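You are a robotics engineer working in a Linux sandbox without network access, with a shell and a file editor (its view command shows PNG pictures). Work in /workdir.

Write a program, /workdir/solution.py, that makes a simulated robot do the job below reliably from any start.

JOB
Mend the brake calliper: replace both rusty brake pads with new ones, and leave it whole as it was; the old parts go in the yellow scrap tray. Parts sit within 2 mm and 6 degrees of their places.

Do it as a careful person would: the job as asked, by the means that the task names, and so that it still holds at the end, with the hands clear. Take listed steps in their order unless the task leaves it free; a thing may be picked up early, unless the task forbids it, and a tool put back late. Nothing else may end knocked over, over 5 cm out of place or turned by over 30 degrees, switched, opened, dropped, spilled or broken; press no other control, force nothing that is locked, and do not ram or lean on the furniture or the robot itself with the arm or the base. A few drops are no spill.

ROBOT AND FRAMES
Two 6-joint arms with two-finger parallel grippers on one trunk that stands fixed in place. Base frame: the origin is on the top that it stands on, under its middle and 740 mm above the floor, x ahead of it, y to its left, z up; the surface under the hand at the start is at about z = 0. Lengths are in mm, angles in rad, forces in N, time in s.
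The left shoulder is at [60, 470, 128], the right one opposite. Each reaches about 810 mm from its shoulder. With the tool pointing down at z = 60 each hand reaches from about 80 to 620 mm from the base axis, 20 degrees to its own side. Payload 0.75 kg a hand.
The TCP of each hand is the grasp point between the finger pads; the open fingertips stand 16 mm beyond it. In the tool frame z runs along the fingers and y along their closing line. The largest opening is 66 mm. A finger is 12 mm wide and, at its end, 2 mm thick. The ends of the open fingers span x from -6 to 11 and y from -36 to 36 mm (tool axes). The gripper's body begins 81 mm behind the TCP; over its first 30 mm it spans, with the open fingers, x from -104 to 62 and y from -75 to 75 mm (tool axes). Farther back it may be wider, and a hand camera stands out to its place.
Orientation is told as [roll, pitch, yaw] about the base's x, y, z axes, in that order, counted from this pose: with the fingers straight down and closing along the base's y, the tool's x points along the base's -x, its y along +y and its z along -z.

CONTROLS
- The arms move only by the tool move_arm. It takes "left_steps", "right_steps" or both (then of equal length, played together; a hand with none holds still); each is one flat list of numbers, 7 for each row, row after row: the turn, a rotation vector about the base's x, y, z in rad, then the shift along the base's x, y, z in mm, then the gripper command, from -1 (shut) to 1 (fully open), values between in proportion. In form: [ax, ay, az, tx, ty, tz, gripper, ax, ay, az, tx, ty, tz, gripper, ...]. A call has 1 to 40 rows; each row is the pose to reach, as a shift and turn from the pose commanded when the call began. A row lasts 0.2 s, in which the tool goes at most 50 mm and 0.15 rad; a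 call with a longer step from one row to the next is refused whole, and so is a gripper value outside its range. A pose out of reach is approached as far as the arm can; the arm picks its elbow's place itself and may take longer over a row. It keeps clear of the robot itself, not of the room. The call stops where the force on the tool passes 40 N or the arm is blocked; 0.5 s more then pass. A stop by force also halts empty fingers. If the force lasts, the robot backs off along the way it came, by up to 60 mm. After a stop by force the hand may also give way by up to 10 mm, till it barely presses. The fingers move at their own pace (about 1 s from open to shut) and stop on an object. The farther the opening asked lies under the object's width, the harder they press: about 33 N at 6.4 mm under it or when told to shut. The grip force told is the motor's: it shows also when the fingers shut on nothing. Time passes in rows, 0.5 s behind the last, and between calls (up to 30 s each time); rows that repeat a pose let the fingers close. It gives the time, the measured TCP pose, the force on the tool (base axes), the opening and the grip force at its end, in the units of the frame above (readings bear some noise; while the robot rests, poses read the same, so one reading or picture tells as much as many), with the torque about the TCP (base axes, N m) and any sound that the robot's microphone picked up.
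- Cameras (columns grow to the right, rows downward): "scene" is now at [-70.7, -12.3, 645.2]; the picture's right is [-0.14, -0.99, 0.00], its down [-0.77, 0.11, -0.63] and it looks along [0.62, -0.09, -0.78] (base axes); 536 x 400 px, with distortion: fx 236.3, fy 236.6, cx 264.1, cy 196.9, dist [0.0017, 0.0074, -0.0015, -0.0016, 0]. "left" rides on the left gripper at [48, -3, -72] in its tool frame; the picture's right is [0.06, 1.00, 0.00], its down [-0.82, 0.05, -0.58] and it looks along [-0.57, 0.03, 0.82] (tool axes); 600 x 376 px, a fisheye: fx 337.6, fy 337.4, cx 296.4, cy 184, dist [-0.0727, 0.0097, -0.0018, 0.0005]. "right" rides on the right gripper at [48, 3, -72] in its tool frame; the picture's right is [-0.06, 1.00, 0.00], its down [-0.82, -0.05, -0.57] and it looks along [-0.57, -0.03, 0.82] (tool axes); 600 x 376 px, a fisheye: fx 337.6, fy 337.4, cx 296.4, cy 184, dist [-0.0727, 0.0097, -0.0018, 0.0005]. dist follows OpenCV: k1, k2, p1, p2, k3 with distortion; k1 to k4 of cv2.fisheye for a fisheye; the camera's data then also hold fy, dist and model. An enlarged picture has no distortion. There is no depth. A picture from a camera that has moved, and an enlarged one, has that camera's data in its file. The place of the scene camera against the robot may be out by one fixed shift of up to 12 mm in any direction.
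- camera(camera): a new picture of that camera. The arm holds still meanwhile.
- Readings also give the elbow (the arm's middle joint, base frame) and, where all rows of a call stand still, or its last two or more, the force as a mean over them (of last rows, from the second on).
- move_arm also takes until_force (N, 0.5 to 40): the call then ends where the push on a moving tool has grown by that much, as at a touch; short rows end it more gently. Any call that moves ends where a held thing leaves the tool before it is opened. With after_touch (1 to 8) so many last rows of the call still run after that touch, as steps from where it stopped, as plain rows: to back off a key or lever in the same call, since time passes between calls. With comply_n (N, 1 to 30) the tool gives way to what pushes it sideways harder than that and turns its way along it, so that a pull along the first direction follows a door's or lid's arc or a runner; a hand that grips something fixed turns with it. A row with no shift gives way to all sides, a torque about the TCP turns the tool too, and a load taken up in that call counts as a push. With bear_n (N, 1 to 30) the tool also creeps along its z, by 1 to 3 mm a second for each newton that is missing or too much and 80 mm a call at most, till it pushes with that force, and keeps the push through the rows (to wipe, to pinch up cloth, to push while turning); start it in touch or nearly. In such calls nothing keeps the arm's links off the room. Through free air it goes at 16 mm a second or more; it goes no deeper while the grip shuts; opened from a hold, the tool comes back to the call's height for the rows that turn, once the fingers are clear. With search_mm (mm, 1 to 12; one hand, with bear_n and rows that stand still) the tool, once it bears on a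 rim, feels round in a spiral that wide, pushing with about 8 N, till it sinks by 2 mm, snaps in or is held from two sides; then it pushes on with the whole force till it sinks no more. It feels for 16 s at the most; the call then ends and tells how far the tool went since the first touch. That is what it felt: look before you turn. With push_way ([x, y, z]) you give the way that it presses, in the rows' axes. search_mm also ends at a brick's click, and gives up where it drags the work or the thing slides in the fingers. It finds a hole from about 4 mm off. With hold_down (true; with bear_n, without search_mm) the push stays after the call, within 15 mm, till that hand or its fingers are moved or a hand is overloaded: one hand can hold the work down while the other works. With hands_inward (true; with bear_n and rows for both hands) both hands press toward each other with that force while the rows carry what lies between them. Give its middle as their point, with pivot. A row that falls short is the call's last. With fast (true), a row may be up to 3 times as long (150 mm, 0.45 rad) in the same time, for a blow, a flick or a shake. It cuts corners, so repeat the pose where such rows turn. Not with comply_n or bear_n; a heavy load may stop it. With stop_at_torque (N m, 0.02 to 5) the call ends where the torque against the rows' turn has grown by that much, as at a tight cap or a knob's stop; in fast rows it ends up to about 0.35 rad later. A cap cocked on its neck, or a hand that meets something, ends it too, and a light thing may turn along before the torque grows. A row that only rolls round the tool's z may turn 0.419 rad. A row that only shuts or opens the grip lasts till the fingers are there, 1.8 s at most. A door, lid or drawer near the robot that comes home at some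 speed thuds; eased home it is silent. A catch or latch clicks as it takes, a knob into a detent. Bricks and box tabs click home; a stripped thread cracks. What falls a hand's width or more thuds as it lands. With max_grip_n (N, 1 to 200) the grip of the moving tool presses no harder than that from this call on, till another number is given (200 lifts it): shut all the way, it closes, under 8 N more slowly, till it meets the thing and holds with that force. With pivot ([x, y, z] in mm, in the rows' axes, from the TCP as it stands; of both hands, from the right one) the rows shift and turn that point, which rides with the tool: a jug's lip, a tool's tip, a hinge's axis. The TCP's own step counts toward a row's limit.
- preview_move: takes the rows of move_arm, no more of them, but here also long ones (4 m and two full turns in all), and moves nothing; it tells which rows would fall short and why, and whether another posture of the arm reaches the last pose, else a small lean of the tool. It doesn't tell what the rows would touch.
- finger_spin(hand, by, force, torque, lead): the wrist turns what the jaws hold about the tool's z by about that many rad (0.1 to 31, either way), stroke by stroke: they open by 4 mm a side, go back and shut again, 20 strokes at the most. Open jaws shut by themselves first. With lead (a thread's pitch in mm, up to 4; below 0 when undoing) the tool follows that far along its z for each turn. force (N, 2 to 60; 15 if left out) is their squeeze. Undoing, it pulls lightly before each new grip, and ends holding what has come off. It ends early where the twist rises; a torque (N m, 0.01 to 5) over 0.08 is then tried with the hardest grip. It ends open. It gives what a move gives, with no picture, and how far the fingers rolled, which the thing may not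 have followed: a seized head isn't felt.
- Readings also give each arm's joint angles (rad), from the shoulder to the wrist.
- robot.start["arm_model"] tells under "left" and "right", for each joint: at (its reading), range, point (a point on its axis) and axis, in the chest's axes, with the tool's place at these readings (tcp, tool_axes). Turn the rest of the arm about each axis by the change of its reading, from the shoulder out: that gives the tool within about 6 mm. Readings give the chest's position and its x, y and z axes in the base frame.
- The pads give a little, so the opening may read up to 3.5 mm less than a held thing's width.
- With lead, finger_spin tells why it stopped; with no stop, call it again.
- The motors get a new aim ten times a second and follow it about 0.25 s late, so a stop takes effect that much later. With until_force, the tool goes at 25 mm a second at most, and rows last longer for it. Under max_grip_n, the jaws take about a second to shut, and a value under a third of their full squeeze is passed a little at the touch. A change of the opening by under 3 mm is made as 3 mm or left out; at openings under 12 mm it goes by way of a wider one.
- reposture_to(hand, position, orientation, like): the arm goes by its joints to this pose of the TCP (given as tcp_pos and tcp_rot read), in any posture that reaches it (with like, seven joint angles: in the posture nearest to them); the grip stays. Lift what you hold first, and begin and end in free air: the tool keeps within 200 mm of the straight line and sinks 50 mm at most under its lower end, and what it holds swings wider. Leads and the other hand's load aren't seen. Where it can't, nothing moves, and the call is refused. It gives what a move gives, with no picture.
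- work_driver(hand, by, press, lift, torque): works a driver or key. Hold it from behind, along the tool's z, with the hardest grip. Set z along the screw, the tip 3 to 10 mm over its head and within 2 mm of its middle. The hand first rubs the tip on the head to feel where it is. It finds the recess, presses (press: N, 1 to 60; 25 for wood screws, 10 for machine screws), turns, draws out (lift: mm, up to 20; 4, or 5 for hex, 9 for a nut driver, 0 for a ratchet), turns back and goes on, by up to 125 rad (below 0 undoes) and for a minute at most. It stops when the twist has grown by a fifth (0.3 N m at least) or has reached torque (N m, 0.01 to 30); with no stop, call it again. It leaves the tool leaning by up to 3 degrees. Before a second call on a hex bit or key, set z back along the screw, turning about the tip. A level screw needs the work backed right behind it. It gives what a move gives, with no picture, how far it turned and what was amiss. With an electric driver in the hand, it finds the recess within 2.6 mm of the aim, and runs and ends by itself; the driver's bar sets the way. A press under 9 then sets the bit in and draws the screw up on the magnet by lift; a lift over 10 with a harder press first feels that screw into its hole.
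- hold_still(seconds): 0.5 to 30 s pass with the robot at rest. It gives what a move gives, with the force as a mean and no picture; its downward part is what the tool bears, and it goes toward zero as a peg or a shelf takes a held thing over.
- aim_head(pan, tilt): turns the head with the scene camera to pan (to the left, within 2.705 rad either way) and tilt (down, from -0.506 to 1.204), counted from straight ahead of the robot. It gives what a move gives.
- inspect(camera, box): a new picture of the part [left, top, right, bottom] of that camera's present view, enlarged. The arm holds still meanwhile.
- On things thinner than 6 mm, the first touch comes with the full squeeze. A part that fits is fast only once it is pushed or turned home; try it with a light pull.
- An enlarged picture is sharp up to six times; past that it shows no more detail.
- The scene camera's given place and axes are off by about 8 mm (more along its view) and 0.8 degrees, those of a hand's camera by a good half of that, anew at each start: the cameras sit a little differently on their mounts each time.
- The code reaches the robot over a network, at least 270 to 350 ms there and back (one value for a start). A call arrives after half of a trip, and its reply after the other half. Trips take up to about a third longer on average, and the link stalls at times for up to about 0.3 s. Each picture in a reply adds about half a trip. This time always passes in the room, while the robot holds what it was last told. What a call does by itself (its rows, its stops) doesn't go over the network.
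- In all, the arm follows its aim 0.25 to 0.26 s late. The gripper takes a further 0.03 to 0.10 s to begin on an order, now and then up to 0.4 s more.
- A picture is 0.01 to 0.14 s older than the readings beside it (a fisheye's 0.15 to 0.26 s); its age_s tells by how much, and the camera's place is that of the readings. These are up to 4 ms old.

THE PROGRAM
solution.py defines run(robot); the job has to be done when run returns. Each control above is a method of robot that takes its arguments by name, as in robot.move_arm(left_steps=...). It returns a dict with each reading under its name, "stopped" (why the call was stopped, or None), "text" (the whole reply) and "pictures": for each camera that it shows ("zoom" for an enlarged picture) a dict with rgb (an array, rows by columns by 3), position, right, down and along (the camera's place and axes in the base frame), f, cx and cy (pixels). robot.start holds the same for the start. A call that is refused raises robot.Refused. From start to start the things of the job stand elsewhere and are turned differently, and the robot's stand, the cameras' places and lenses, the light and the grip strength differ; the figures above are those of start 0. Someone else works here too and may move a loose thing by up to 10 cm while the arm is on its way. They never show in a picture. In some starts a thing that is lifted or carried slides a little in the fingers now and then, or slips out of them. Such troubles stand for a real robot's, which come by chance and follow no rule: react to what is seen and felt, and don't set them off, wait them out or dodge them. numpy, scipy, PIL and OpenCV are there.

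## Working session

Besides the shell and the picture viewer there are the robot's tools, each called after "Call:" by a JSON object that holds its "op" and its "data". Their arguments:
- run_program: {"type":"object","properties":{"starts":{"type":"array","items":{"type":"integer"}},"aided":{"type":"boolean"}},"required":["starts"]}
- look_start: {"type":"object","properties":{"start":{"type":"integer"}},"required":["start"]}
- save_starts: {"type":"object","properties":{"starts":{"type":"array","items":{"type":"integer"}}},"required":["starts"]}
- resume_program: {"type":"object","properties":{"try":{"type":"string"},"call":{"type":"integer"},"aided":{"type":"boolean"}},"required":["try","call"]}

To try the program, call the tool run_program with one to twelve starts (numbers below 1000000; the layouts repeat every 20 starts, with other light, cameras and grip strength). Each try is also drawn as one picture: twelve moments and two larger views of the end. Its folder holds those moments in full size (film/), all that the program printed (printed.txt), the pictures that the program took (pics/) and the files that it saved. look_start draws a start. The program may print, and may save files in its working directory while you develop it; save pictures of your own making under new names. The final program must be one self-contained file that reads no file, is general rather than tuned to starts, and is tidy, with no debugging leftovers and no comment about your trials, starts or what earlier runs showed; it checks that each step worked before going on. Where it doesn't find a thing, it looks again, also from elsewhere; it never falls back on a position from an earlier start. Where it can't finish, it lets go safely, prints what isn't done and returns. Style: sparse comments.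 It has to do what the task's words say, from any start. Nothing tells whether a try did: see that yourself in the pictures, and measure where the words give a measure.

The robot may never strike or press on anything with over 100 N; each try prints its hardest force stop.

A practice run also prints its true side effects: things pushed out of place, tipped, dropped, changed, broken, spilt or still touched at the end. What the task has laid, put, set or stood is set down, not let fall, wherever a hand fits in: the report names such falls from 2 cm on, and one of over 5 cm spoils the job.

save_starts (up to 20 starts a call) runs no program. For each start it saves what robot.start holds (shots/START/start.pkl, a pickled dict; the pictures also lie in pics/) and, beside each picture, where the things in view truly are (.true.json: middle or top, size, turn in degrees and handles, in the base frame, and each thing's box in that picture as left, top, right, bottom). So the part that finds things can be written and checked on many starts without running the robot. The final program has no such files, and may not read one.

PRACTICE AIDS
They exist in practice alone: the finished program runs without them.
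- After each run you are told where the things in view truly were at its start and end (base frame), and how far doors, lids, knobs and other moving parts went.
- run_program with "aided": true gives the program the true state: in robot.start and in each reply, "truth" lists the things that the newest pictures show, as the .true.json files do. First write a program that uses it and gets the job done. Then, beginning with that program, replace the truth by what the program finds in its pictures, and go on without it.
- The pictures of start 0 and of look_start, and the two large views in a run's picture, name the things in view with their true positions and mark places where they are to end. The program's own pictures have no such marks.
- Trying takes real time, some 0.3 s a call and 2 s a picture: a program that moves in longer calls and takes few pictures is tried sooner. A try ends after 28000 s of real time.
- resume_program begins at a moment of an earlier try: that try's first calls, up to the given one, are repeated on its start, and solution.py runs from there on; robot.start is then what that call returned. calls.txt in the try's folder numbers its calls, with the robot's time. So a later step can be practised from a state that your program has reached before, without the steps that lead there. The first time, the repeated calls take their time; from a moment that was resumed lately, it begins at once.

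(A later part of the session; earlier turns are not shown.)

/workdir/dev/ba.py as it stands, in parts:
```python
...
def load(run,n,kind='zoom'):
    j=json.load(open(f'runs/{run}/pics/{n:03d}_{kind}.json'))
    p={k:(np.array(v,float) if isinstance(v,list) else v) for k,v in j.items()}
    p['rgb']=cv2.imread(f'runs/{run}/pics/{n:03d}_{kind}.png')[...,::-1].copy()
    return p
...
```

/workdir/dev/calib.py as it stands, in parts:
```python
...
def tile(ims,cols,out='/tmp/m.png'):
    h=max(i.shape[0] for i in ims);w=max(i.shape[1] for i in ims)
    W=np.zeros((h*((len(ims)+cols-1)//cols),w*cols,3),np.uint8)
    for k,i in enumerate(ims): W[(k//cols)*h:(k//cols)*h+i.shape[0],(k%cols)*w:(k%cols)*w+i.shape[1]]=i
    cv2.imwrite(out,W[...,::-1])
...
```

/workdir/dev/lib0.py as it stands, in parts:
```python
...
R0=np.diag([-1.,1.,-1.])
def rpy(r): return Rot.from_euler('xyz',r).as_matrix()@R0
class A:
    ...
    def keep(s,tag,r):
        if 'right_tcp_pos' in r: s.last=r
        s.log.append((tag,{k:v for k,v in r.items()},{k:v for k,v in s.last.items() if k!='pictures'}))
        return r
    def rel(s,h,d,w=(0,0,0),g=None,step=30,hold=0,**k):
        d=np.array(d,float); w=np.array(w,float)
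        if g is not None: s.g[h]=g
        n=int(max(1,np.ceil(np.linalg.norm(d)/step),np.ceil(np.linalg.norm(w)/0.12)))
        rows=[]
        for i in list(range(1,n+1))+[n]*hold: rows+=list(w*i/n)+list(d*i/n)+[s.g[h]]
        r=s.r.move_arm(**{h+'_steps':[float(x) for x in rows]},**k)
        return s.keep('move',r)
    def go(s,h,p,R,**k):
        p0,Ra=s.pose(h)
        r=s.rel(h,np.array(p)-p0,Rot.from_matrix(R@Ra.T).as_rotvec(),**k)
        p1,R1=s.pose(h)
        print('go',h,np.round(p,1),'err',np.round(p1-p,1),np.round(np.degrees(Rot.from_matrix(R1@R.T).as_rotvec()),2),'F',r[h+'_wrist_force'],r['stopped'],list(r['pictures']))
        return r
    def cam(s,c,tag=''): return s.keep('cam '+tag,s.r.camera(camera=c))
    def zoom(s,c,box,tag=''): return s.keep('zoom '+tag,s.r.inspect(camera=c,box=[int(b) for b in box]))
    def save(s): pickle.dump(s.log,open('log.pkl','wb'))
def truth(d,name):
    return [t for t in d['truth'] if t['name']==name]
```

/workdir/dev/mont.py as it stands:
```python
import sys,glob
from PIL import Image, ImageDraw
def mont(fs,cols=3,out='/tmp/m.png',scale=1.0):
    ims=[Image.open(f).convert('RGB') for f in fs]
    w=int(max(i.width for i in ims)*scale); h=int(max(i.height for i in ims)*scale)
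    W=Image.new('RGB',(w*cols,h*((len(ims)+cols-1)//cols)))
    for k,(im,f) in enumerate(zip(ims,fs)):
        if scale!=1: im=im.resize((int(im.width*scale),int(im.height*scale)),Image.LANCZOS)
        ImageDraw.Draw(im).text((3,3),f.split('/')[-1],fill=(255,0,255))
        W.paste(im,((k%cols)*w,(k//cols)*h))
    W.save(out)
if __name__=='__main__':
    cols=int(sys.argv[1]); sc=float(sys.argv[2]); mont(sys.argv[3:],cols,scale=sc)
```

```bash
cd /workdir; python3 - <<'EOF'
import pickle,numpy as np,sys
sys.path.insert(0,'dev')
from lib0 import *
for i in range(0,20):
    s=pickle.load(open(f'shots/{i}/start.pkl','rb'))
    for h in ['right']:
        p=s['pictures'][h]; R=rpy(s[h+'_tcp_rot'])
        print(i,h,np.round(R.T@(p['position']-s[h+'_tcp_pos']),1),np.round(R.T@p['along'],3),np.round(R.T@p['right'],3),p['f'],p['cx'],p['cy'],p['rgb'].shape[:2], 'scene',s['pictures']['scene']['f'],s['pictures']['scene']['position'])
EOF
python3 dev/mont.py 4 0.7 $(ls runs/005_start0/pics/*zoom.png | sed -n '1p;4p;6p;13,17p')
```

```text
0 right [ 47.6   2.9 -69.7] [-0.574 -0.036  0.818] [-0.059  0.998  0.003] 337.6 296.4 184.0 (376, 600) scene 236.3 [-70.7 -12.3 645.2]
1 right [ 47.6   3.1 -69.5] [-0.575 -0.033  0.817] [-0.06   0.998 -0.002] 337.6 296.4 184.0 (376, 600) scene 272.1 [-90.9  11.9 623.6]
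2 right [ 47.8   3.1 -69.4] [-0.574 -0.035  0.818] [-0.061  0.998  0.001] 337.6 296.4 184.0 (376, 600) scene 282.5 [-85.5  11.4 629.8]
3 right [ 47.6   3.  -69.5] [-0.574 -0.036  0.818] [-0.059  0.998  0.003] 337.6 296.4 184.0 (376, 600) scene 247.5 [-88.7 -18.4 628.3]
4 right [ 47.6   3.1 -69.5] [-0.574 -0.035  0.818] [-0.06   0.998  0.001] 337.6 296.4 184.0 (376, 600) scene 221.5 [-98.2  16.8 621.2]
5 right [ 47.8   3.3 -69.6] [-0.573 -0.036  0.819] [-0.06   0.998  0.002] 337.6 296.4 184.0 (376, 600) scene 286.2 [-88.6   5.1 626.7]
6 right [ 47.4   3.2 -69.5] [-0.573 -0.035  0.818] [-0.061  0.998  0.   ] 337.6 296.4 184.0 (376, 600) scene 230.0 [-71.1 -11.1 644.5]
7 right [ 47.7   3.  -69.6] [-0.574 -0.033  0.818] [-0.06   0.998 -0.002] 337.6 296.4 184.0 (376, 600) scene 228.7 [-67.9   2.4 647.9]
8 right [ 48.5   3.  -69.4] [-0.574 -0.034  0.818] [-0.06   0.998 -0.   ] 337.6 296.4 184.0 (376, 600) scene 235.1 [-85.2  16.9 631. ]
9 right [ 47.9   3.  -69.6] [-0.573 -0.036  0.819] [-0.061  0.998  0.002] 337.6 296.4 184.0 (376, 600) scene 208.0 [-85.5  22.6 632.1]
10 right [ 47.9   3.  -69.8] [-0.575 -0.034  0.817] [-0.06   0.998 -0.001] 337.6 296.4 184.0 (376, 600) scene 272.3 [-90.4 -22.2 627.9]
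11 right [ 47.5   3.2 -69.6] [-0.573 -0.034  0.819] [-0.059  0.998  0.   ] 337.6 296.4 184.0 (376, 600) scene 219.4 [-86.1 -10.1 629.1]
12 right [ 47.8   3.  -69.6] [-0.574 -0.036  0.818] [-0.06   0.998  0.002] 337.6 296.4 184.0 (376, 600) scene 242.1 [-80.  -17.1 635.9]
13 right [ 47.5   3.3 -69.5] [-0.574 -0.036  0.818] [-0.061  0.998  0.001] 337.6 296.4 184.0 (376, 600) scene 225.3 [-97.9  21.5 622.4]
14 right [ 47.8   2.9 -69.7] [-0.576 -0.034  0.817] [-0.06   0.998 -0.001] 337.6 296.4 184.0 (376, 600) scene 249.0 [-88.2  14.3 628. ]
15 right [ 47.6   3.2 -69.4] [-0.574 -0.035  0.818] [-0.061  0.998  0.   ] 337.6 296.4 184.0 (376, 600) scene 243.7 [-87.1  27.5 632.1]
16 right [ 47.5   3.  -69.6] [-0.574 -0.035  0.818] [-0.06   0.998  0.   ] 337.6 296.4 184.0 (376, 600) scene 250.4 [-85.8 -13.1 629.8]
17 right [ 47.6   3.2 -69.5] [-0.574 -0.035  0.818] [-0.059  0.998  0.001] 337.6 296.4 184.0 (376, 600) scene 213.0 [-74.1  15.8 641.8]
18 right [ 47.9   2.9 -69.7] [-0.574 -0.034  0.818] [-0.059  0.998  0.   ] 337.6 296.4 184.0 (376, 600) scene 251.4 [-95.9   0.7 621.2]
19 right [ 47.5   3.  -69.3] [-0.575 -0.035  0.817] [-0.061  0.998  0.   ] 337.6 296.4 184.0 (376, 600) scene 265.4 [-72.5  28.6 647.7]
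```

View /tmp/m.png

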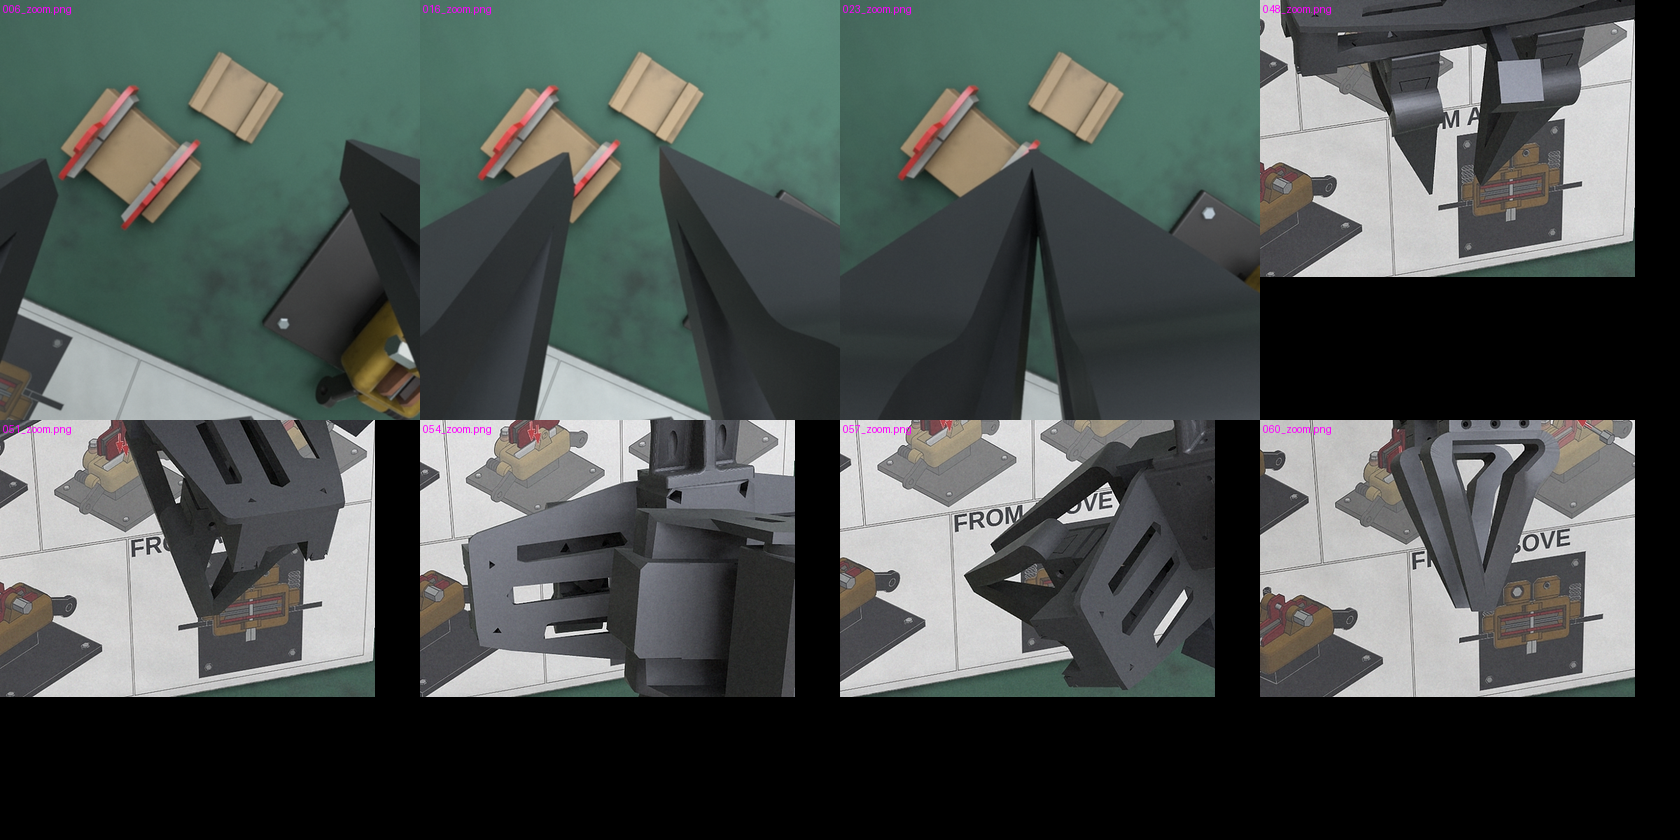

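```bash
cd /workdir; cat dev/lib0.py > solution.py; cat >> solution.py <<'EOF'
def proj(p,X):
    v=np.array(X)-p['position']; x,y,z=v@p['right'],v@p['down'],v@p['along']
    r=np.hypot(x,y); th=np.arctan2(r,z); k=p['dist']; td=th*(1+k[0]*th**2+k[1]*th**4+k[2]*th**6+k[3]*th**8)
    return p['cx']+p['f']*td*x/r, p['cy']+p['fy']*td*y/r
def run(robot):
    a=A(robot)
    a.rel('left',[0,150,0])
    RL=Rot.from_euler('z',-1.57).as_matrix()@Rot.from_euler('y',-0.9).as_matrix()@R0
    a.go('left',[230,90,215],RL); a.go('left',[230,90,215],RL)
    for e,g in (((0,0,0),-0.4),((0,0,0.8),-0.4),((0,0,1.57),-0.4),((0,0,1.57),-1),((-0.0,0,-1.57),-0.4)):
        a.go('right',[230,-60,200],rpy(e),g=g); r=a.go('right',[230,-60,200],rpy(e),g=g)
        p=a.cam('left')['pictures']['left']
        u,v=proj(p,np.array(r['right_tcp_pos'])-15*rpy(e)[:,2])
        a.zoom('left',[u-70,v-70,u+70,v+70],'sf')
    a.save()
EOF
```

```text
(no output)
```

Call:
{"op": "run_program", "data": {"starts": [0]}}

```text
start 0: the program ran to its end; ended at 31 s after 23 calls; force stops 0; side effects: none; picture: runs/006_start0/film.png
truly, at the start (base frame, mm): new brake pad middle [249.0, -272.0, 31.0], turned 81.0 degrees; new brake pad middle [241.0, -319.0, 31.0], turned -99.0 degrees; pad pin middle [245.0, -77.0, 81.0], turned -90.0 degrees; rusty brake pad middle [245.0, -64.0, 66.0], turned 90.0 degrees; rusty brake pad middle [245.0, -76.0, 66.0], turned -90.0 degrees; yellow scrap tray top [225.0, 150.0, 4.0], turned -90.0 degrees; scrap tray middle [225.0, 150.0, 14.0], turned -90.0 degrees; leaflet middle [478.0, -204.0, 133.0], turned -85.0 degrees; pad stand middle [245.0, -296.0, 10.0], turned -99.0 degrees; pin rest middle [175.0, -256.0, 7.0], turned -90.0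 degrees; slide guide middle [324.0, -600.0, 9.0], turned 0.0 degrees; roller weight middle [254.0, -616.0, 16.0], turned -180.0 degrees; roller weight middle [197.0, -616.0, 16.0], turned 0.0 degrees; slide guide middle [324.0, -650.0, 9.0], turned 0.0 degrees; roller weight middle [254.0, -660.0, 16.0], turned -180.0 degrees; roller weight middle [197.0, -660.0, 16.0], turned 0.0 degrees
truly, at the end (base frame, mm): new brake pad middle [249.0, -272.0, 31.0], turned 81.0 degrees; new brake pad middle [241.0, -319.0, 31.0], turned -99.0 degrees; pad pin middle [245.0, -77.0, 81.0], turned -90.0 degrees; rusty brake pad middle [245.0, -64.0, 66.0], turned 90.0 degrees; rusty brake pad middle [245.0, -76.0, 66.0], turned -90.0 degrees; yellow scrap tray top [225.0, 150.0, 4.0], turned -90.0 degrees; scrap tray middle [225.0, 150.0, 14.0], turned -90.0 degrees; pin rest middle [175.0, -256.0, 7.0], turned -90.0 degrees; leaflet middle [478.0, -204.0, 133.0], turned -85.0 degrees; pad stand middle [245.0, -296.0, 10.0], turned -99.0 degrees
go left [230  90 215] err [-2.2  3.5  6.8] [-0.23  0.75 -1.17] F [-0.1, -1.1, 3.9] None []
go left [230  90 215] err [3.2 2.4 0.1] [-0.06  0.18 -0.05] F [0.3, -0.9, 2.9] None []
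go right [230 -60 200] err [-1.5 -5.3 -4.5] [-0.97  0.   -0.11] F [-3.5, -8.3, -2.5] None []
go right [230 -60 200] err [ 0.5  1.7 -0.4] [-0.11 -0.11 -0.11] F [-2.4, -8.5, -2.7] None []
go right [230 -60 200] err [-3.9  2.4  0.3] [ 0.11  1.1  -0.01] F [-4.9, -6.7, -3.1] None []
go right [230 -60 200] err [0.8 2.4 0. ] [0.12 0.12 0.06] F [1.2, 6.1, 2.3] None []
go right [230 -60 200] err [ 0.8 -0.2 -2.6] [-0.17  1.03  0.06] F [0.9, 4.5, 0.5] None []
go right [230 -60 200] err [ 3.5 -1.3 -2.6] [-0.52  0.11  0.06] F [3.7, 7.9, 1.6] None []
go right [230 -60 200] err [ 1.9 -0.6 -1.1] [-0.17  0.   -0.06] F [4.5, 9.1, 1.6] None []
go right [230 -60 200] err [1.  0.3 0. ] [ 0.11 -0.11 -0.06] F [4.7, 7.2, 1.3] None []
go right [230 -60 200] err [-8.1 -0.4  7.2] [-3.11  1.11  1.23] F [-1.8, -3.4, -1.9] None []
go right [230 -60 200] err [ 1.5  2.1 -6. ] [-0.92  0.23 -0.57] F [4.1, 10.5, 1.4] None []
```

```bash
cd /workdir; ls runs/006_start0/pics/*zoom.png; python3 - <<'EOF'
import sys; sys.path.insert(0,'dev')
from calib import *
import glob
ims=[]
for f in sorted(glob.glob('runs/006_start0/pics/*zoom.png'))[:4]:
    im=cv2.imread(f)[...,::-1]; ims.append((255*(im/255.)**0.55).astype(np.uint8))
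    print(open(f.replace('png','json')).read())
tile(ims,2)
EOF
```

```text
runs/006_start0/pics/009_zoom.png
runs/006_start0/pics/013_zoom.png
runs/006_start0/pics/018_zoom.png
runs/006_start0/pics/022_zoom.png
runs/006_start0/pics/027_zoom.png
{"position": [228.8, 178.6, 221.8], "right": [0.998, 0.0403, -0.0491], "down": [0.0513, -0.0539, 0.9972], "along": [0.0375, -0.9978, -0.0558], "f": 1385.9, "cx": 350.6, "cy": 264.2, "age_s": 0.235}
{"position": [228.8, 178.6, 221.8], "right": [0.998, 0.0403, -0.0491], "down": [0.0512, -0.0539, 0.9972], "along": [0.0375, -0.9978, -0.0558], "f": 1385.9, "cx": 345.9, "cy": 264.2, "age_s": 0.222}
{"position": [228.8, 178.6, 221.8], "right": [0.998, 0.0403, -0.0491], "down": [0.0513, -0.0539, 0.9972], "along": [0.0375, -0.9978, -0.0559], "f": 1390.2, "cx": 328.1, "cy": 277.4, "age_s": 0.223}
{"position": [228.8, 178.6, 221.8], "right": [0.998, 0.0403, -0.0491], "down": [0.0513, -0.0539, 0.9972], "along": [0.0375, -0.9978, -0.0559], "f": 1385.9, "cx": 345.9, "cy": 264.2, "age_s": 0.233}
```

View /tmp/m.png

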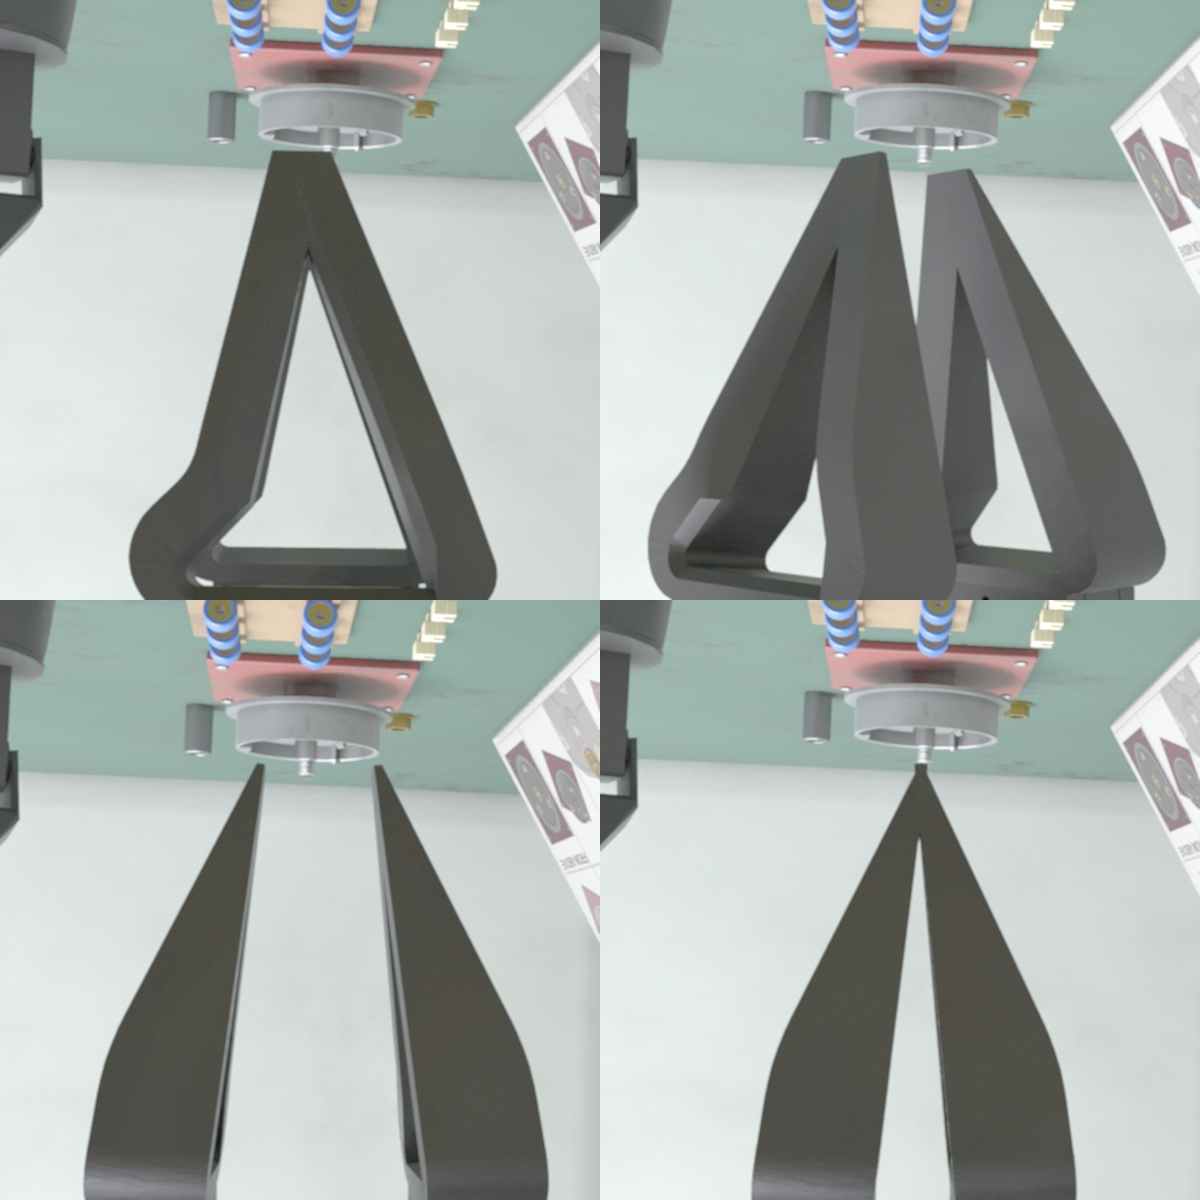

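```bash
cd /workdir; cat > dev/kin.py <<'EOF'
def _frame(R,p):
    T=np.eye(4);T[:3,:3]=R;T[:3,3]=p;return T
class Kin:
    def __init__(s,start,h):
        m=start['arm_model'][h]; s.use=[i for i,a in enumerate(m['axis']) if np.any(a)]
        C=_frame(np.array(start['chest axes']).T,start['chest position'])
        s.q0=np.array(m['at'])[s.use]; s.ax=np.array(m['axis'])[s.use]@C[:3,:3].T; s.ax/=np.linalg.norm(s.ax,axis=1)[:,None]
        s.pt=np.array(m['point'])[s.use]@C[:3,:3].T+C[:3,3]
        s.T0=C@_frame(Rot.from_matrix(np.array(m['tool_axes']).T).as_matrix(),m['tcp'])
    def fk(s,q,jac=False):
        T=np.eye(4);ax=[];pt=[]
        for a,p,d in zip(s.ax,s.pt,q-s.q0):
            ax.append(T[:3,:3]@a);pt.append(T[:3,:3]@p+T[:3,3])
            R=Rot.from_rotvec(a*d).as_matrix();T=T@_frame(R,p-R@p)
        T=T@s.T0
        if not jac: return T
        ax=np.array(ax);return T,np.c_[np.cross(ax,T[:3,3]-np.array(pt)),ax].T
    def ik(s,G,q):
        q=np.array(q,float)
        for _ in range(30):
            T,J=s.fk(q,True);e=np.r_[G[:3,3]-T[:3,3],Rot.from_matrix(G[:3,:3]@T[:3,:3].T).as_rotvec()]
            d=np.linalg.solve(J,e);q+=d*min(1,0.3/max(np.abs(d).max(),1e-9))
            if np.abs(d).max()<1e-7:break
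        return q
EOF
cat dev/lib0.py dev/kin.py > solution.py; cat >> solution.py <<'EOF'
def run(robot):
    a=A(robot); a.log.append(('start',robot.start,None))
    a.rel('left',[0,200,0])
    h='right'; K=Kin(robot.start,h); st={'T':K.fk(K.q0),'c':K.q0.copy()}; rec=[]
    cal=np.array(truth(robot.start,'pad pin')[0]['centre'])+[0,7,-81]
    def goq(c,n=1,hold=0,tag='',pic=False):
        rows=[];T0=st['T']
        for i in list(range(1,n+1))+[n]*hold:
            T=K.fk(st['c']+(c-st['c'])*i/n); rows+=list(Rot.from_matrix(T[:3,:3]@T0[:3,:3].T).as_rotvec())+list(T[:3,3]-T0[:3,3])+[1]
        r=robot.move_arm(right_steps=[float(x) for x in rows]); st['T']=T; st['c']=c.copy()
        r['cmd']=c.copy(); r['tag']=tag; a.keep('move',r)
        if pic: a.cam(h,tag)
        return r
    G=_frame(Rot.from_euler('z',1.57).as_matrix()@Rot.from_euler('y',-0.2).as_matrix()@R0,cal+[0,-30,150])
    c0=K.ik(G,K.q0+[0,0,0,0,0,-1.5]); goq(c0,25,tag='a',pic=True)
    print(robot.preview_move(right_steps=[0,0,0,0,0,0,1])['text'])
    print(robot.preview_move(right_steps=[0,0,0,0,900,0,1])['text'])
    r=robot.hold_still(seconds=2); r['cmd']=c0; r['tag']='hold'; a.keep('move',r)
    sg=np.array([1,1,1,1,1,1.])
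    seq=list(range(1,11))+list(range(9,-11,-1))+list(range(-9,1))
    for k in seq: goq(c0+sg*k*np.array([.003,.002,.002,.004,.004,.004]),tag='stair',pic=(k%2==0))
    rng=np.random.default_rng(0)
    for i in range(25):
        G=_frame(Rot.from_euler('z',1.57+rng.normal()*0.25).as_matrix()@Rot.from_euler('y',-0.2+rng.normal()*0.12).as_matrix()@R0,cal+[0,-35,160]+rng.uniform(-1,1,3)*[25,25,25])
        goq(K.ik(G,c0),8,hold=i%2*2,tag='rand',pic=True)
    a.save()
EOF
```

```text
(no output)
```

Call:
{"op": "run_program", "data": {"starts": [0,1,5], "aided": true}}

```text
start 0: the program ran to its end; ended at 138 s after 116 calls; force stops 0; side effects: none; picture: runs/007_start0/film.png
truly, at the start (base frame, mm): new brake pad middle [249.0, -272.0, 31.0], turned 81.0 degrees; new brake pad middle [241.0, -319.0, 31.0], turned -99.0 degrees; pad pin middle [245.0, -77.0, 81.0], turned -90.0 degrees; rusty brake pad middle [245.0, -64.0, 66.0], turned 90.0 degrees; rusty brake pad middle [245.0, -76.0, 66.0], turned -90.0 degrees; yellow scrap tray top [225.0, 150.0, 4.0], turned -90.0 degrees; scrap tray middle [225.0, 150.0, 14.0], turned -90.0 degrees; leaflet middle [478.0, -204.0, 133.0], turned -85.0 degrees; pad stand middle [245.0, -296.0, 10.0], turned -99.0 degrees; pin rest middle [175.0, -256.0, 7.0], turned -90.0 degrees; slide guide middle [324.0, -600.0, 9.0], turned 0.0 degrees; roller weight middle [254.0, -616.0, 16.0], turned -180.0 degrees; roller weight middle [197.0, -616.0, 16.0], turned 0.0 degrees; slide guide middle [324.0, -650.0, 9.0], turned 0.0 degrees; roller weight middle [254.0, -660.0, 16.0], turned -180.0 degrees; roller weight middle [197.0, -660.0, 16.0], turned 0.0 degrees
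truly, at the end (base frame, mm): new brake pad middle [249.0, -272.0, 31.0], turned 81.0 degrees; new brake pad middle [241.0, -319.0, 31.0], turned -99.0 degrees; pad pin middle [245.0, -77.0, 81.0], turned -90.0 degrees; rusty brake pad middle [245.0, -64.0, 66.0], turned 90.0 degrees; rusty brake pad middle [245.0, -76.0, 66.0], turned -90.0 degrees; yellow scrap tray top [225.0, 150.0, 4.0], turned -90.0 degrees; pin rest middle [175.0, -256.0, 7.0], turned -90.0 degrees; pad stand middle [245.0, -296.0, 10.0], turned -99.0 degrees; leaflet middle [478.0, -204.0, 133.0], turned -85.0 degrees; scrap tray middle [225.0, 150.0, 14.0], turned -90.0 degrees
every row is in reach
right hand would fall short: row 1 (row 1: the arm is stretched; short by 693.0 mm and 0.0 rad; no clear posture reaches the last pose from here)

start 1: the program ran to its end; ended at 145 s after 116 calls; force stops 0; side effects: none; picture: runs/007_start1/film.png
truly, at the start (base frame, mm): new brake pad middle [355.0, -171.0, 31.0], turned 92.0 degrees; new brake pad middle [357.0, -219.0, 31.0], turned -88.0 degrees; pad pin middle [295.0, -27.0, 81.0], turned -90.0 degrees; rusty brake pad middle [295.0, -14.0, 66.0], turned 90.0 degrees; rusty brake pad middle [295.0, -26.0, 66.0], turned -90.0 degrees; yellow scrap tray top [275.0, 200.0, 4.0], turned -90.0 degrees; pad stand middle [356.0, -195.0, 10.0], turned -88.0 degrees; scrap tray middle [275.0, 200.0, 14.0], turned -90.0 degrees; pin rest middle [225.0, -206.0, 7.0], turned -90.0 degrees; leaflet middle [548.0, -106.0, 133.0], turned -85.0 degrees; slide guide middle [373.0, -550.0, 9.0], turned 0.0 degrees; roller weight middle [304.0, -566.0, 16.0], turned -180.0 degrees; roller weight middle [246.0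, -566.0, 16.0], turned 0.0 degrees; slide guide middle [373.0, -600.0, 9.0], turned 0.0 degrees; roller weight middle [304.0, -610.0, 16.0], turned -180.0 degrees; roller weight middle [246.0, -610.0, 16.0], turned 0.0 degrees
truly, at the end (base frame, mm): new brake pad middle [355.0, -171.0, 31.0], turned 92.0 degrees; new brake pad middle [357.0, -219.0, 31.0], turned -88.0 degrees; pad pin middle [295.0, -27.0, 81.0], turned -90.0 degrees; rusty brake pad middle [295.0, -14.0, 66.0], turned 90.0 degrees; rusty brake pad middle [295.0, -26.0, 66.0], turned -90.0 degrees; yellow scrap tray top [275.0, 200.0, 4.0], turned -90.0 degrees; pad stand middle [356.0, -195.0, 10.0], turned -88.0 degrees; pin rest middle [225.0, -206.0, 7.0], turned -90.0 degrees; leaflet middle [548.0, -106.0, 133.0], turned -85.0 degrees; scrap tray middle [275.0, 200.0, 14.0], turned -90.0 degrees; spring bolt middle [325.0, 685.0, 15.0], turned -90.0 degrees; spring bolt middle [285.0, 685.0, 15.0], turned -90.0 degrees
every row is in reach
right hand would fall short: row 1 (row 1: the arm is stretched; short by 768.0 mm and 0.0 rad; no clear posture reaches the last pose from here)

start 5: the program ran to its end; ended at 138 s after 116 calls; force stops 0; side effects: none; picture: runs/007_start5/film.png
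truly, at the start (base frame, mm): new brake pad middle [232.0, -201.0, 31.0], turned 109.0 degrees; new brake pad middle [248.0, -246.0, 31.0], turned -71.0 degrees; pad pin middle [195.0, -77.0, 81.0], turned -90.0 degrees; rusty brake pad middle [195.0, -64.0, 66.0], turned 90.0 degrees; rusty brake pad middle [195.0, -76.0, 66.0], turned -90.0 degrees; yellow scrap tray top [175.0, 150.0, 4.0], turned -90.0 degrees; leaflet middle [414.0, -216.0, 133.0], turned -94.0 degrees; scrap tray middle [175.0, 150.0, 14.0], turned -90.0 degrees; pad stand middle [240.0, -224.0, 10.0], turned -71.0 degrees; pin rest middle [125.0, -256.0, 7.0], turned -90.0 degrees; slide guide middle [274.0, -600.0, 9.0], turned 0.0 degrees
truly, at the end (base frame, mm): new brake pad middle [232.0, -201.0, 31.0], turned 109.0 degrees; new brake pad middle [248.0, -246.0, 31.0], turned -71.0 degrees; pad pin middle [195.0, -77.0, 81.0], turned -90.0 degrees; rusty brake pad middle [195.0, -64.0, 66.0], turned 90.0 degrees; rusty brake pad middle [195.0, -76.0, 66.0], turned -90.0 degrees; yellow scrap tray top [175.0, 150.0, 4.0], turned -90.0 degrees; pad stand middle [240.0, -224.0, 10.0], turned -71.0 degrees; pin rest middle [125.0, -256.0, 7.0], turned -90.0 degrees; leaflet middle [414.0, -216.0, 133.0], turned -94.0 degrees; scrap tray middle [175.0, 150.0, 14.0], turned -90.0 degrees
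every row is in reach
right hand would fall short: row 1 (row 1: the arm is stretched; short by 678.0 mm and 0.0 rad; no clear posture reaches the last pose from here)
```

```bash
cd /workdir; python3 -c "import matplotlib; print(matplotlib.__version__)"; cat > dev/sysid.py <<'EOF'
import pickle,numpy as np,sys
from lib0 import *
exec(open('dev/kin.py').read())
np.set_printoptions(linewidth=200,suppress=True,precision=1)
for st in sys.argv[1:]:
    L=pickle.load(open(f'runs/007_start{st}/log.pkl','rb')); K=Kin(L[0][1],'right')
    out=[]
    for tag,r,_ in L:
        if 'cmd' not in r: continue
        q=np.array(r['right_joint angles'])[K.use]; T=_frame(rpy(r['right_tcp_rot']),r['right_tcp_pos'])
        Tf,J=K.fk(q,True); q2=K.ik(T,q)
        tau=J.T@np.r_[r['right_wrist_force'],np.array(r['right_moment'])*1000]/1000
        out.append((r['tag'],r['cmd'],q,q2,tau,Tf[:3,3]-T[:3,3]))
    c0=out[0][1]
    print('start',st,'c0',np.round(c0,2).tolist())
    for i,(t,c,q,q2,tau,e) in enumerate(out):
        if st==sys.argv[1] and (i<26 or i>41) or i>52: print(f'{t:5s}',(c-c0)*1e3 if t=='stair' else np.sign(c-out[i-1][1]),'c-q',(c-q2)*1e3,'tau',np.round(tau*10,1),'fkerr',e)
EOF
python3 dev/sysid.py 0 1 | cut -c1-190
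```

```text
start 0 c0 [1.06, 0.1, 1.73, 0.11, 1.15, -0.54]
a     [ 1. -1.  1.  1. -1.  1.] c-q [ 11.2   6.2  -0.8 -12.9  -8.    2.9] tau [ -3.6 -12.5 -11.7  -1.1  -1.7   0.3] fkerr [ 0.2 -0.2 -0.3]
hold  [0. 0. 0. 0. 0. 0.] c-q [ 11.2   6.1  -1.  -12.9  -7.7   3. ] tau [ -1.1 -13.1 -10.9   0.7  -0.6   0.8] fkerr [ 0.1 -0.3 -0.8]
stair [3. 2. 2. 4. 4. 4.] c-q [ 9.   7.3 -7.  -8.2  3.3  7.5] tau [-1.5 -7.9 -9.7 -0.4 -2.3 -0.4] fkerr [ 0.2 -0.1 -0.2]
stair [6. 4. 4. 8. 8. 8.] c-q [ 11.9   5.8  -6.7 -10.    0.1  13.2] tau [ -5.2 -11.1  -9.6  -2.2  -2.   -0.1] fkerr [ 0.4 -0.4  0.2]
stair [ 9.  6.  6. 12. 12. 12.] c-q [ 11.7   6.6  -5.7 -14.3   2.   13.8] tau [ 2.  -9.8 -6.8  0.2 -0.9 -1.1] fkerr [0.6 0.1 0.2]
stair [12.  8.  8. 16. 16. 16.] c-q [ 12.9   6.9  -6.7 -14.1   0.7  13.9] tau [-2.7 -8.6 -2.9 -2.9  0.9 -1.1] fkerr [ 0.6  0.  -0. ]
stair [15. 10. 10. 20. 20. 20.] c-q [ 11.8   5.7  -8.  -12.9  -2.5  13.4] tau [-1.1 -4.6  1.2 -2.   2.5 -1.1] fkerr [0.4 0.  0.3]
stair [18. 12. 12. 24. 24. 24.] c-q [  9.1   5.9  -6.  -10.2  -0.6  11.3] tau [ -6.3  -7.4 -12.5  -3.   -4.5  -0.9] fkerr [ 0.2  0.2 -0.1]
stair [21. 14. 14. 28. 28. 28.] c-q [ 10.7   9.4 -10.  -12.3   5.1  13. ] tau [ -3.3  -9.7 -10.7  -2.2  -2.9  -0.8] fkerr [ 0.4 -0.2 -0.7]
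stair [24. 16. 16. 32. 32. 32.] c-q [ 10.9   7.1  -7.6 -11.6   1.3  14.5] tau [ -4.2 -14.2 -10.   -2.6  -1.1  -1.1] fkerr [ 0.4 -0.2  0.1]
stair [27. 18. 18. 36. 36. 36.] c-q [ 11.1   5.5  -6.3 -10.   -1.6  14.5] tau [-5.7 -5.6  0.4 -3.9  2.3 -0.8] fkerr [-0.3  0.   0.2]
stair [30. 20. 20. 40. 40. 40.] c-q [ 9.9  7.1 -6.  -9.5  3.1 16.1] tau [ -1.7 -10.9 -11.2  -1.   -2.3  -0.6] fkerr [ 0.4 -0.4  0.3]
stair [27. 18. 18. 36. 36. 36.] c-q [  6.6   4.7  -8.5 -11.9  -2.5  11.1] tau [ 0.9 -1.6  7.  -0.3  4.9 -0.5] fkerr [ 0.4 -0.1  0.7]
stair [24. 16. 16. 32. 32. 32.] c-q [  3.6   3.6 -12.  -14.1  -5.1   7.4] tau [ 4.7 -0.8 10.1  2.4  8.3  0.6] fkerr [ 0.4 -0.5  0.1]
stair [21. 14. 14. 28. 28. 28.] c-q [  0.3   2.2 -13.8 -10.9  -3.9   2.4] tau [1.3 1.2 7.  1.5 4.9 1. ] fkerr [ 0.5 -0.6 -0.2]
stair [18. 12. 12. 24. 24. 24.] c-q [ -0.6   0.6 -16.1 -14.5  -5.9   2.4] tau [ 5.2  5.7 25.2  1.1 13.9  0.9] fkerr [0.3 0.1 0.3]
stair [15. 10. 10. 20. 20. 20.] c-q [ -0.5  -2.3 -15.2 -14.4   1.1   5.2] tau [ 6.4  0.3 -0.1  3.6  0.4  0.9] fkerr [0.  0.2 0.4]
stair [12.  8.  8. 16. 16. 16.] c-q [ -2.5  -3.7 -16.8 -12.1  -3.1   2.4] tau [ 1.7  5.5 15.4  0.7  7.8  0.9] fkerr [ 0.3 -0.   0. ]
stair [ 9.  6.  6. 12. 12. 12.] c-q [ -3.7  -5.7 -15.5 -13.8  -4.6   0. ] tau [ 3.1 11.9 10.8  1.7  2.6  0.8] fkerr [ 0.1 -0.1 -0. ]
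stair [6. 4. 4. 8. 8. 8.] c-q [ -2.3  -7.1 -17.1 -16.4  -5.7   0.8] tau [ 5.5 11.7 17.8  3.1  6.7  1. ] fkerr [ 0.4 -0.2  0.2]
stair [3. 2. 2. 4. 4. 4.] c-q [  0.6  -9.8 -14.7 -18.2  -4.8   7.5] tau [ 4.9  9.1 11.9  2.   4.5  0.8] fkerr [-0.  -0.3 -0.2]
stair [0. 0. 0. 0. 0. 0.] c-q [ -1.7 -11.9 -13.  -13.8   0.3   5.4] tau [ 0.9  8.6  0.4  1.8 -3.   0.8] fkerr [-0.1 -0.5 -0.5]
stair [-3. -2. -2. -4. -4. -4.] c-q [ -4.5 -12.6 -16.8 -13.3  -3.1   1.7] tau [-0.4 15.  12.2  0.7  0.6  1.3] fkerr [ 0.3 -0.2 -0.4]
stair [-6. -4. -4. -8. -8. -8.] c-q [ -3.3 -14.5 -15.8 -13.1  -3.3   2.9] tau [ 3.8  8.2  1.9  2.7 -2.   1.1] fkerr [ 0.5  0.  -0.1]
stair [ -9.  -6.  -6. -12. -12. -12.] c-q [  0.2 -17.2 -13.6 -15.2  -8.8   6. ] tau [ 4.6 13.3 11.9  1.5  2.2  0.8] fkerr [ 0.1 -0.4 -0.8]
stair [-12.  -8.  -8. -16. -16. -16.] c-q [ -3.1 -17.7 -14.  -12.3  -9.7   1.5] tau [ 2.8 15.4 10.2  2.2 -0.   1. ] fkerr [0.2 0.2 0.2]
rand  [ 1. -1.  1.  1.  1. -1.] c-q [ 11.5 -13.9   2.3 -13.9  -5.5  -0.3] tau [ -5.1   2.5 -20.4  -1.5 -15.9   0.5] fkerr [ 0.1 -0.3 -0.6]
rand  [-1.  1. -1. -1.  1. -1.] c-q [  9.4   6.7 -18.5 -16.6  -1.   -4.3] tau [-4.4  5.1 25.9 -1.7 15.8  1.2] fkerr [ 0.4 -0.5 -0.4]
rand  [-1. -1.  1.  1. -1.  1.] c-q [ -6.3 -16.3  -0.6  -3.1  -5.5  11.7] tau [  1.3  -4.  -25.9   0.1 -15.2  -1.2] fkerr [-0.2 -0.  -0.4]
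rand  [ 1. -1.  1.  1. -1.  1.] c-q [  8.6 -11.5  -4.2  -9.4  -1.8  11.4] tau [ -8.4  -2.3 -24.4  -2.7 -14.4  -0.7] fkerr [ 0.1 -0.1 -0.3]
rand  [ 1.  1. -1. -1.  1. -1.] c-q [  9.    6.4 -20.3 -14.1   1.6  -2. ] tau [-3.   8.6 23.2 -0.7 11.8  1.1] fkerr [0.3 0.  0.2]
rand  [-1. -1.  1.  1. -1. -1.] c-q [ -3.1 -17.1   0.1  -6.2  -8.4  -2.1] tau [  1.8  -1.  -23.    2.9 -14.7   0.9] fkerr [ 0.4 -0.4 -0.4]
rand  [ 1. -1.  1. -1. -1.  1.] c-q [  8.7 -11.3  -3.8 -10.2  -1.2  14. ] tau [ -0.1  -2.4 -24.6   0.5 -15.   -0.7] fkerr [-0.3  0.1 -0.4]
rand  [-1.  1. -1.  1. -1. -1.] c-q [ -2.9   4.1 -18.6  -7.7  -3.1  -2.6] tau [ 3.7  2.7 21.6 -0.1 13.2  0.7] fkerr [-0.1  0.  -0.3]
rand  [ 1.  1. -1. -1.  1.  1.] c-q [  8.4   7.1 -18.2  -9.5   4.9  12.3] tau [ 2.4  5.8 25.   1.5 14.4 -0.6] fkerr [ 0.3 -0.5 -0.6]
rand  [-1. -1. -1.  1.  1. -1.] c-q [ -3.  -11.4 -20.5 -11.8   4.5  -1.3] tau [ 3.1 13.2  7.9  2.5 -2.1  1. ] fkerr [ 0.3 -0.2 -0.7]
rand  [-1. -1.  1.  1. -1. -1.] c-q [ -1.9 -13.   -1.3  -6.2  -9.8   3.3] tau [  1.3   0.1 -23.9   4.1 -14.8   1.1] fkerr [ 0.1 -0.1 -0.6]
rand  [ 1.  1. -1. -1.  1.  1.] c-q [ 12.4   7.1 -17.7 -14.4  -2.2  13.2] tau [-3.3  8.6 28.5 -3.4 14.7 -0.6] fkerr [0.4 0.1 0.2]
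rand  [ 1. -1.  1.  1. -1.  1.] c-q [ 10.9  -9.8  -5.2 -12.3  -3.1  19.3] tau [ -6.    1.1 -20.7  -2.9 -13.4  -1.4] fkerr [ 0.5 -0.4  0.1]
rand  [-1.  1. -1. -1.  1. -1.] c-q [  0.1   9.1 -21.7 -17.1   3.3   5. ] tau [ 2.5  4.7 22.7  2.1 12.9  0.9] fkerr [ 0.1 -0.1 -0.3]
rand  [ 1. -1. -1.  1. -1. -1.] c-q [  9.6 -13.9 -22.9 -10.7   1.2  -3.5] tau [-4.  17.9 11.  -2.6  0.   0.5] fkerr [-0.  -0.1 -0.1]
rand  [-1.  1. -1. -1.  1. -1.] c-q [  0.5   3.2 -17.4 -20.8  -0.   -0.5] tau [ 2.2  0.6 23.   2.6 16.5  1.2] fkerr [0.1 0.2 0.2]
rand  [ 1. -1.  1. -1. -1.  1.] c-q [ 12.5 -18.4  -2.6 -13.    1.2  14.5] tau [ -2.1  -4.  -25.1  -2.  -16.7  -0.9] fkerr [ 0.1 -0.2 -0.6]
rand  [-1. -1.  1.  1. -1.  1.] c-q [ -1.1  -9.3  -5.2 -12.3  -3.7  17.4] tau [  1.9  -2.  -25.7   1.5 -15.1  -0.8] fkerr [ 0.6 -0.   0.1]
rand  [ 1.  1. -1. -1.  1.  1.] c-q [ 10.3   8.7 -23.5 -15.2   9.   12.4] tau [-3.7  3.8 23.7 -1.9 15.  -1.1] fkerr [ 0.1 -0.2  0.5]
rand  [-1. -1.  1.  1. -1. -1.] c-q [ -1.6 -15.8  -5.5  -9.7  -0.    2.3] tau [ -2.    3.6 -20.8   0.3 -16.4   0.3] fkerr [-0.3  0.1 -0.3]
rand  [ 1. -1.  1.  1. -1.  1.] c-q [  9.7 -14.9  -3.7 -10.8  -3.8  16.2] tau [ -3.8   2.7 -22.3  -2.3 -15.   -1.3] fkerr [-0.  -0.   0.3]
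rand  [-1.  1. -1. -1.  1. -1.] c-q [ -2.6   9.6 -25.4 -13.4   7.5   0.1] tau [ 2.   6.8 20.5  1.7 10.1  1.1] fkerr [-0.   0.  -0.5]
rand  [ 1. -1.  1. -1. -1.  1.] c-q [ 6.  -8.2 -7.  -7.1  3.9 10.8] tau [ -1.7  -2.  -27.2  -1.2 -17.4  -0.9] fkerr [ 0.7 -0.4 -0.3]
rand  [ 1.  1. -1.  1. -1. -1.] c-q [ 11.8   7.7 -20.6 -16.5   1.5   4. ] tau [-2.   1.9 16.4 -1.9 10.9  0.7] fkerr [ 0.3 -0.7 -0.7]
rand  [-1.  1. -1. -1.  1. -1.] c-q [ -1.4   2.7 -17.7 -17.3  -2.2   2.7] tau [ 5.8  6.2 24.9  3.3 14.1  1.3] fkerr [ 0.2 -0.3  0.1]
start 1 c0 [1.02, 0.32, 1.41, 0.11, 1.24, -0.58]
rand  [ 1.  1. -1. -1.  1.  1.] c-q [ 13.3  -1.4  -4.2 -23.8 -16.8  18.9] tau [ 1.1  6.5 28.1 -1.2 17.6 -0.8] fkerr [-0.1 -0.1  0.1]
rand  [ 1. -1.  1.  1. -1.  1.] c-q [ 13.5 -18.2   5.6 -21.3 -16.9  27.4] tau [ -6.   -0.5 -21.9  -1.8 -15.1  -1.1] fkerr [0.2 0.3 0.3]
rand  [-1.  1. -1. -1.  1. -1.] c-q [  2.1   3.2 -11.6 -20.3  -2.7   7.3] tau [ 4.2  6.1 24.6  1.7 16.7  0.3] fkerr [ 0.   0.1 -0. ]
rand  [ 1. -1. -1.  1. -1. -1.] c-q [ 12.5 -25.8  -1.4 -13.3 -10.7   6. ] tau [-0.8  5.1 -8.1 -0.3 -8.9  0.9] fkerr [-0.1 -0.1 -0.2]
rand  [-1.  1. -1. -1.  1. -1.] c-q [  4.8  -7.8   2.  -23.8 -12.4   0.2] tau [ 2.3 12.6 32.2  1.6 22.8  0.5] fkerr [-0.4 -0.3 -0.4]
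rand  [ 1. -1.  1. -1. -1.  1.] c-q [ 10.4 -23.    4.9 -16.9  -7.4  14.4] tau [ -0.8  -9.3 -33.9  -1.  -24.8  -1.1] fkerr [-0.2 -0.2 -0. ]
rand  [-1. -1.  1.  1. -1.  1.] c-q [  4.1 -22.6  10.1 -16.4 -16.8  17.7] tau [  1.3  -0.3 -25.6   0.7 -17.1  -1.3] fkerr [ 0.1 -0.  -0.2]
rand  [ 1.  1. -1. -1.  1.  1.] c-q [ 12.7   1.6 -12.7 -20.9   0.6  16.6] tau [-3.7 10.9 30.2 -1.9 20.1 -0.9] fkerr [ 0.  -0.  -0.5]
rand  [-1. -1.  1.  1. -1. -1.] c-q [  4.6 -25.2   4.1 -18.5 -10.1   6.9] tau [ -0.5  -0.3 -26.6   0.6 -21.9   0.8] fkerr [-0.  -0.2 -0.6]
rand  [ 1. -1.  1.  1. -1.  1.] c-q [ 12.9 -21.6   4.6 -21.4 -12.9  27.1] tau [ -1.7  -0.1 -25.5  -0.8 -17.2  -1.3] fkerr [0.1 0.2 0.5]
rand  [-1.  1. -1. -1.  1. -1.] c-q [  4.6   1.6  -8.6 -20.2  -6.5   5.7] tau [-4.5 11.5 29.8 -1.4 17.   1.5] fkerr [-0.1  0.1 -0.3]
rand  [ 1. -1.  1. -1. -1.  1.] c-q [ 10.3 -14.2  -4.2 -14.4   0.6  17.5] tau [ -2.7  -1.8 -22.8  -1.  -16.7  -0.6] fkerr [0.5 0.2 0.4]
rand  [ 1.  1. -1.  1.  1. -1.] c-q [ 14.6  -0.4  -8.3 -17.7  -9.5   5.1] tau [ 3.2 10.7 27.9  0.6 16.2  0.9] fkerr [-0.1 -0.1 -0.2]
rand  [-1.  1. -1. -1.  1. -1.] c-q [  7.3  -1.8  -4.4 -24.1 -14.1   6.6] tau [ 1.2  7.9 27.1  0.3 18.2  0.9] fkerr [-0.3 -0.4 -0.6]Traceback (most recent call last):
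  File "<string>", line 1, in <module>
    import matplotlib; print(matplotlib.__version__)
    ^^^^^^^^^^^^^^^^^
ModuleNotFoundError: No module named 'matplotlib'
```

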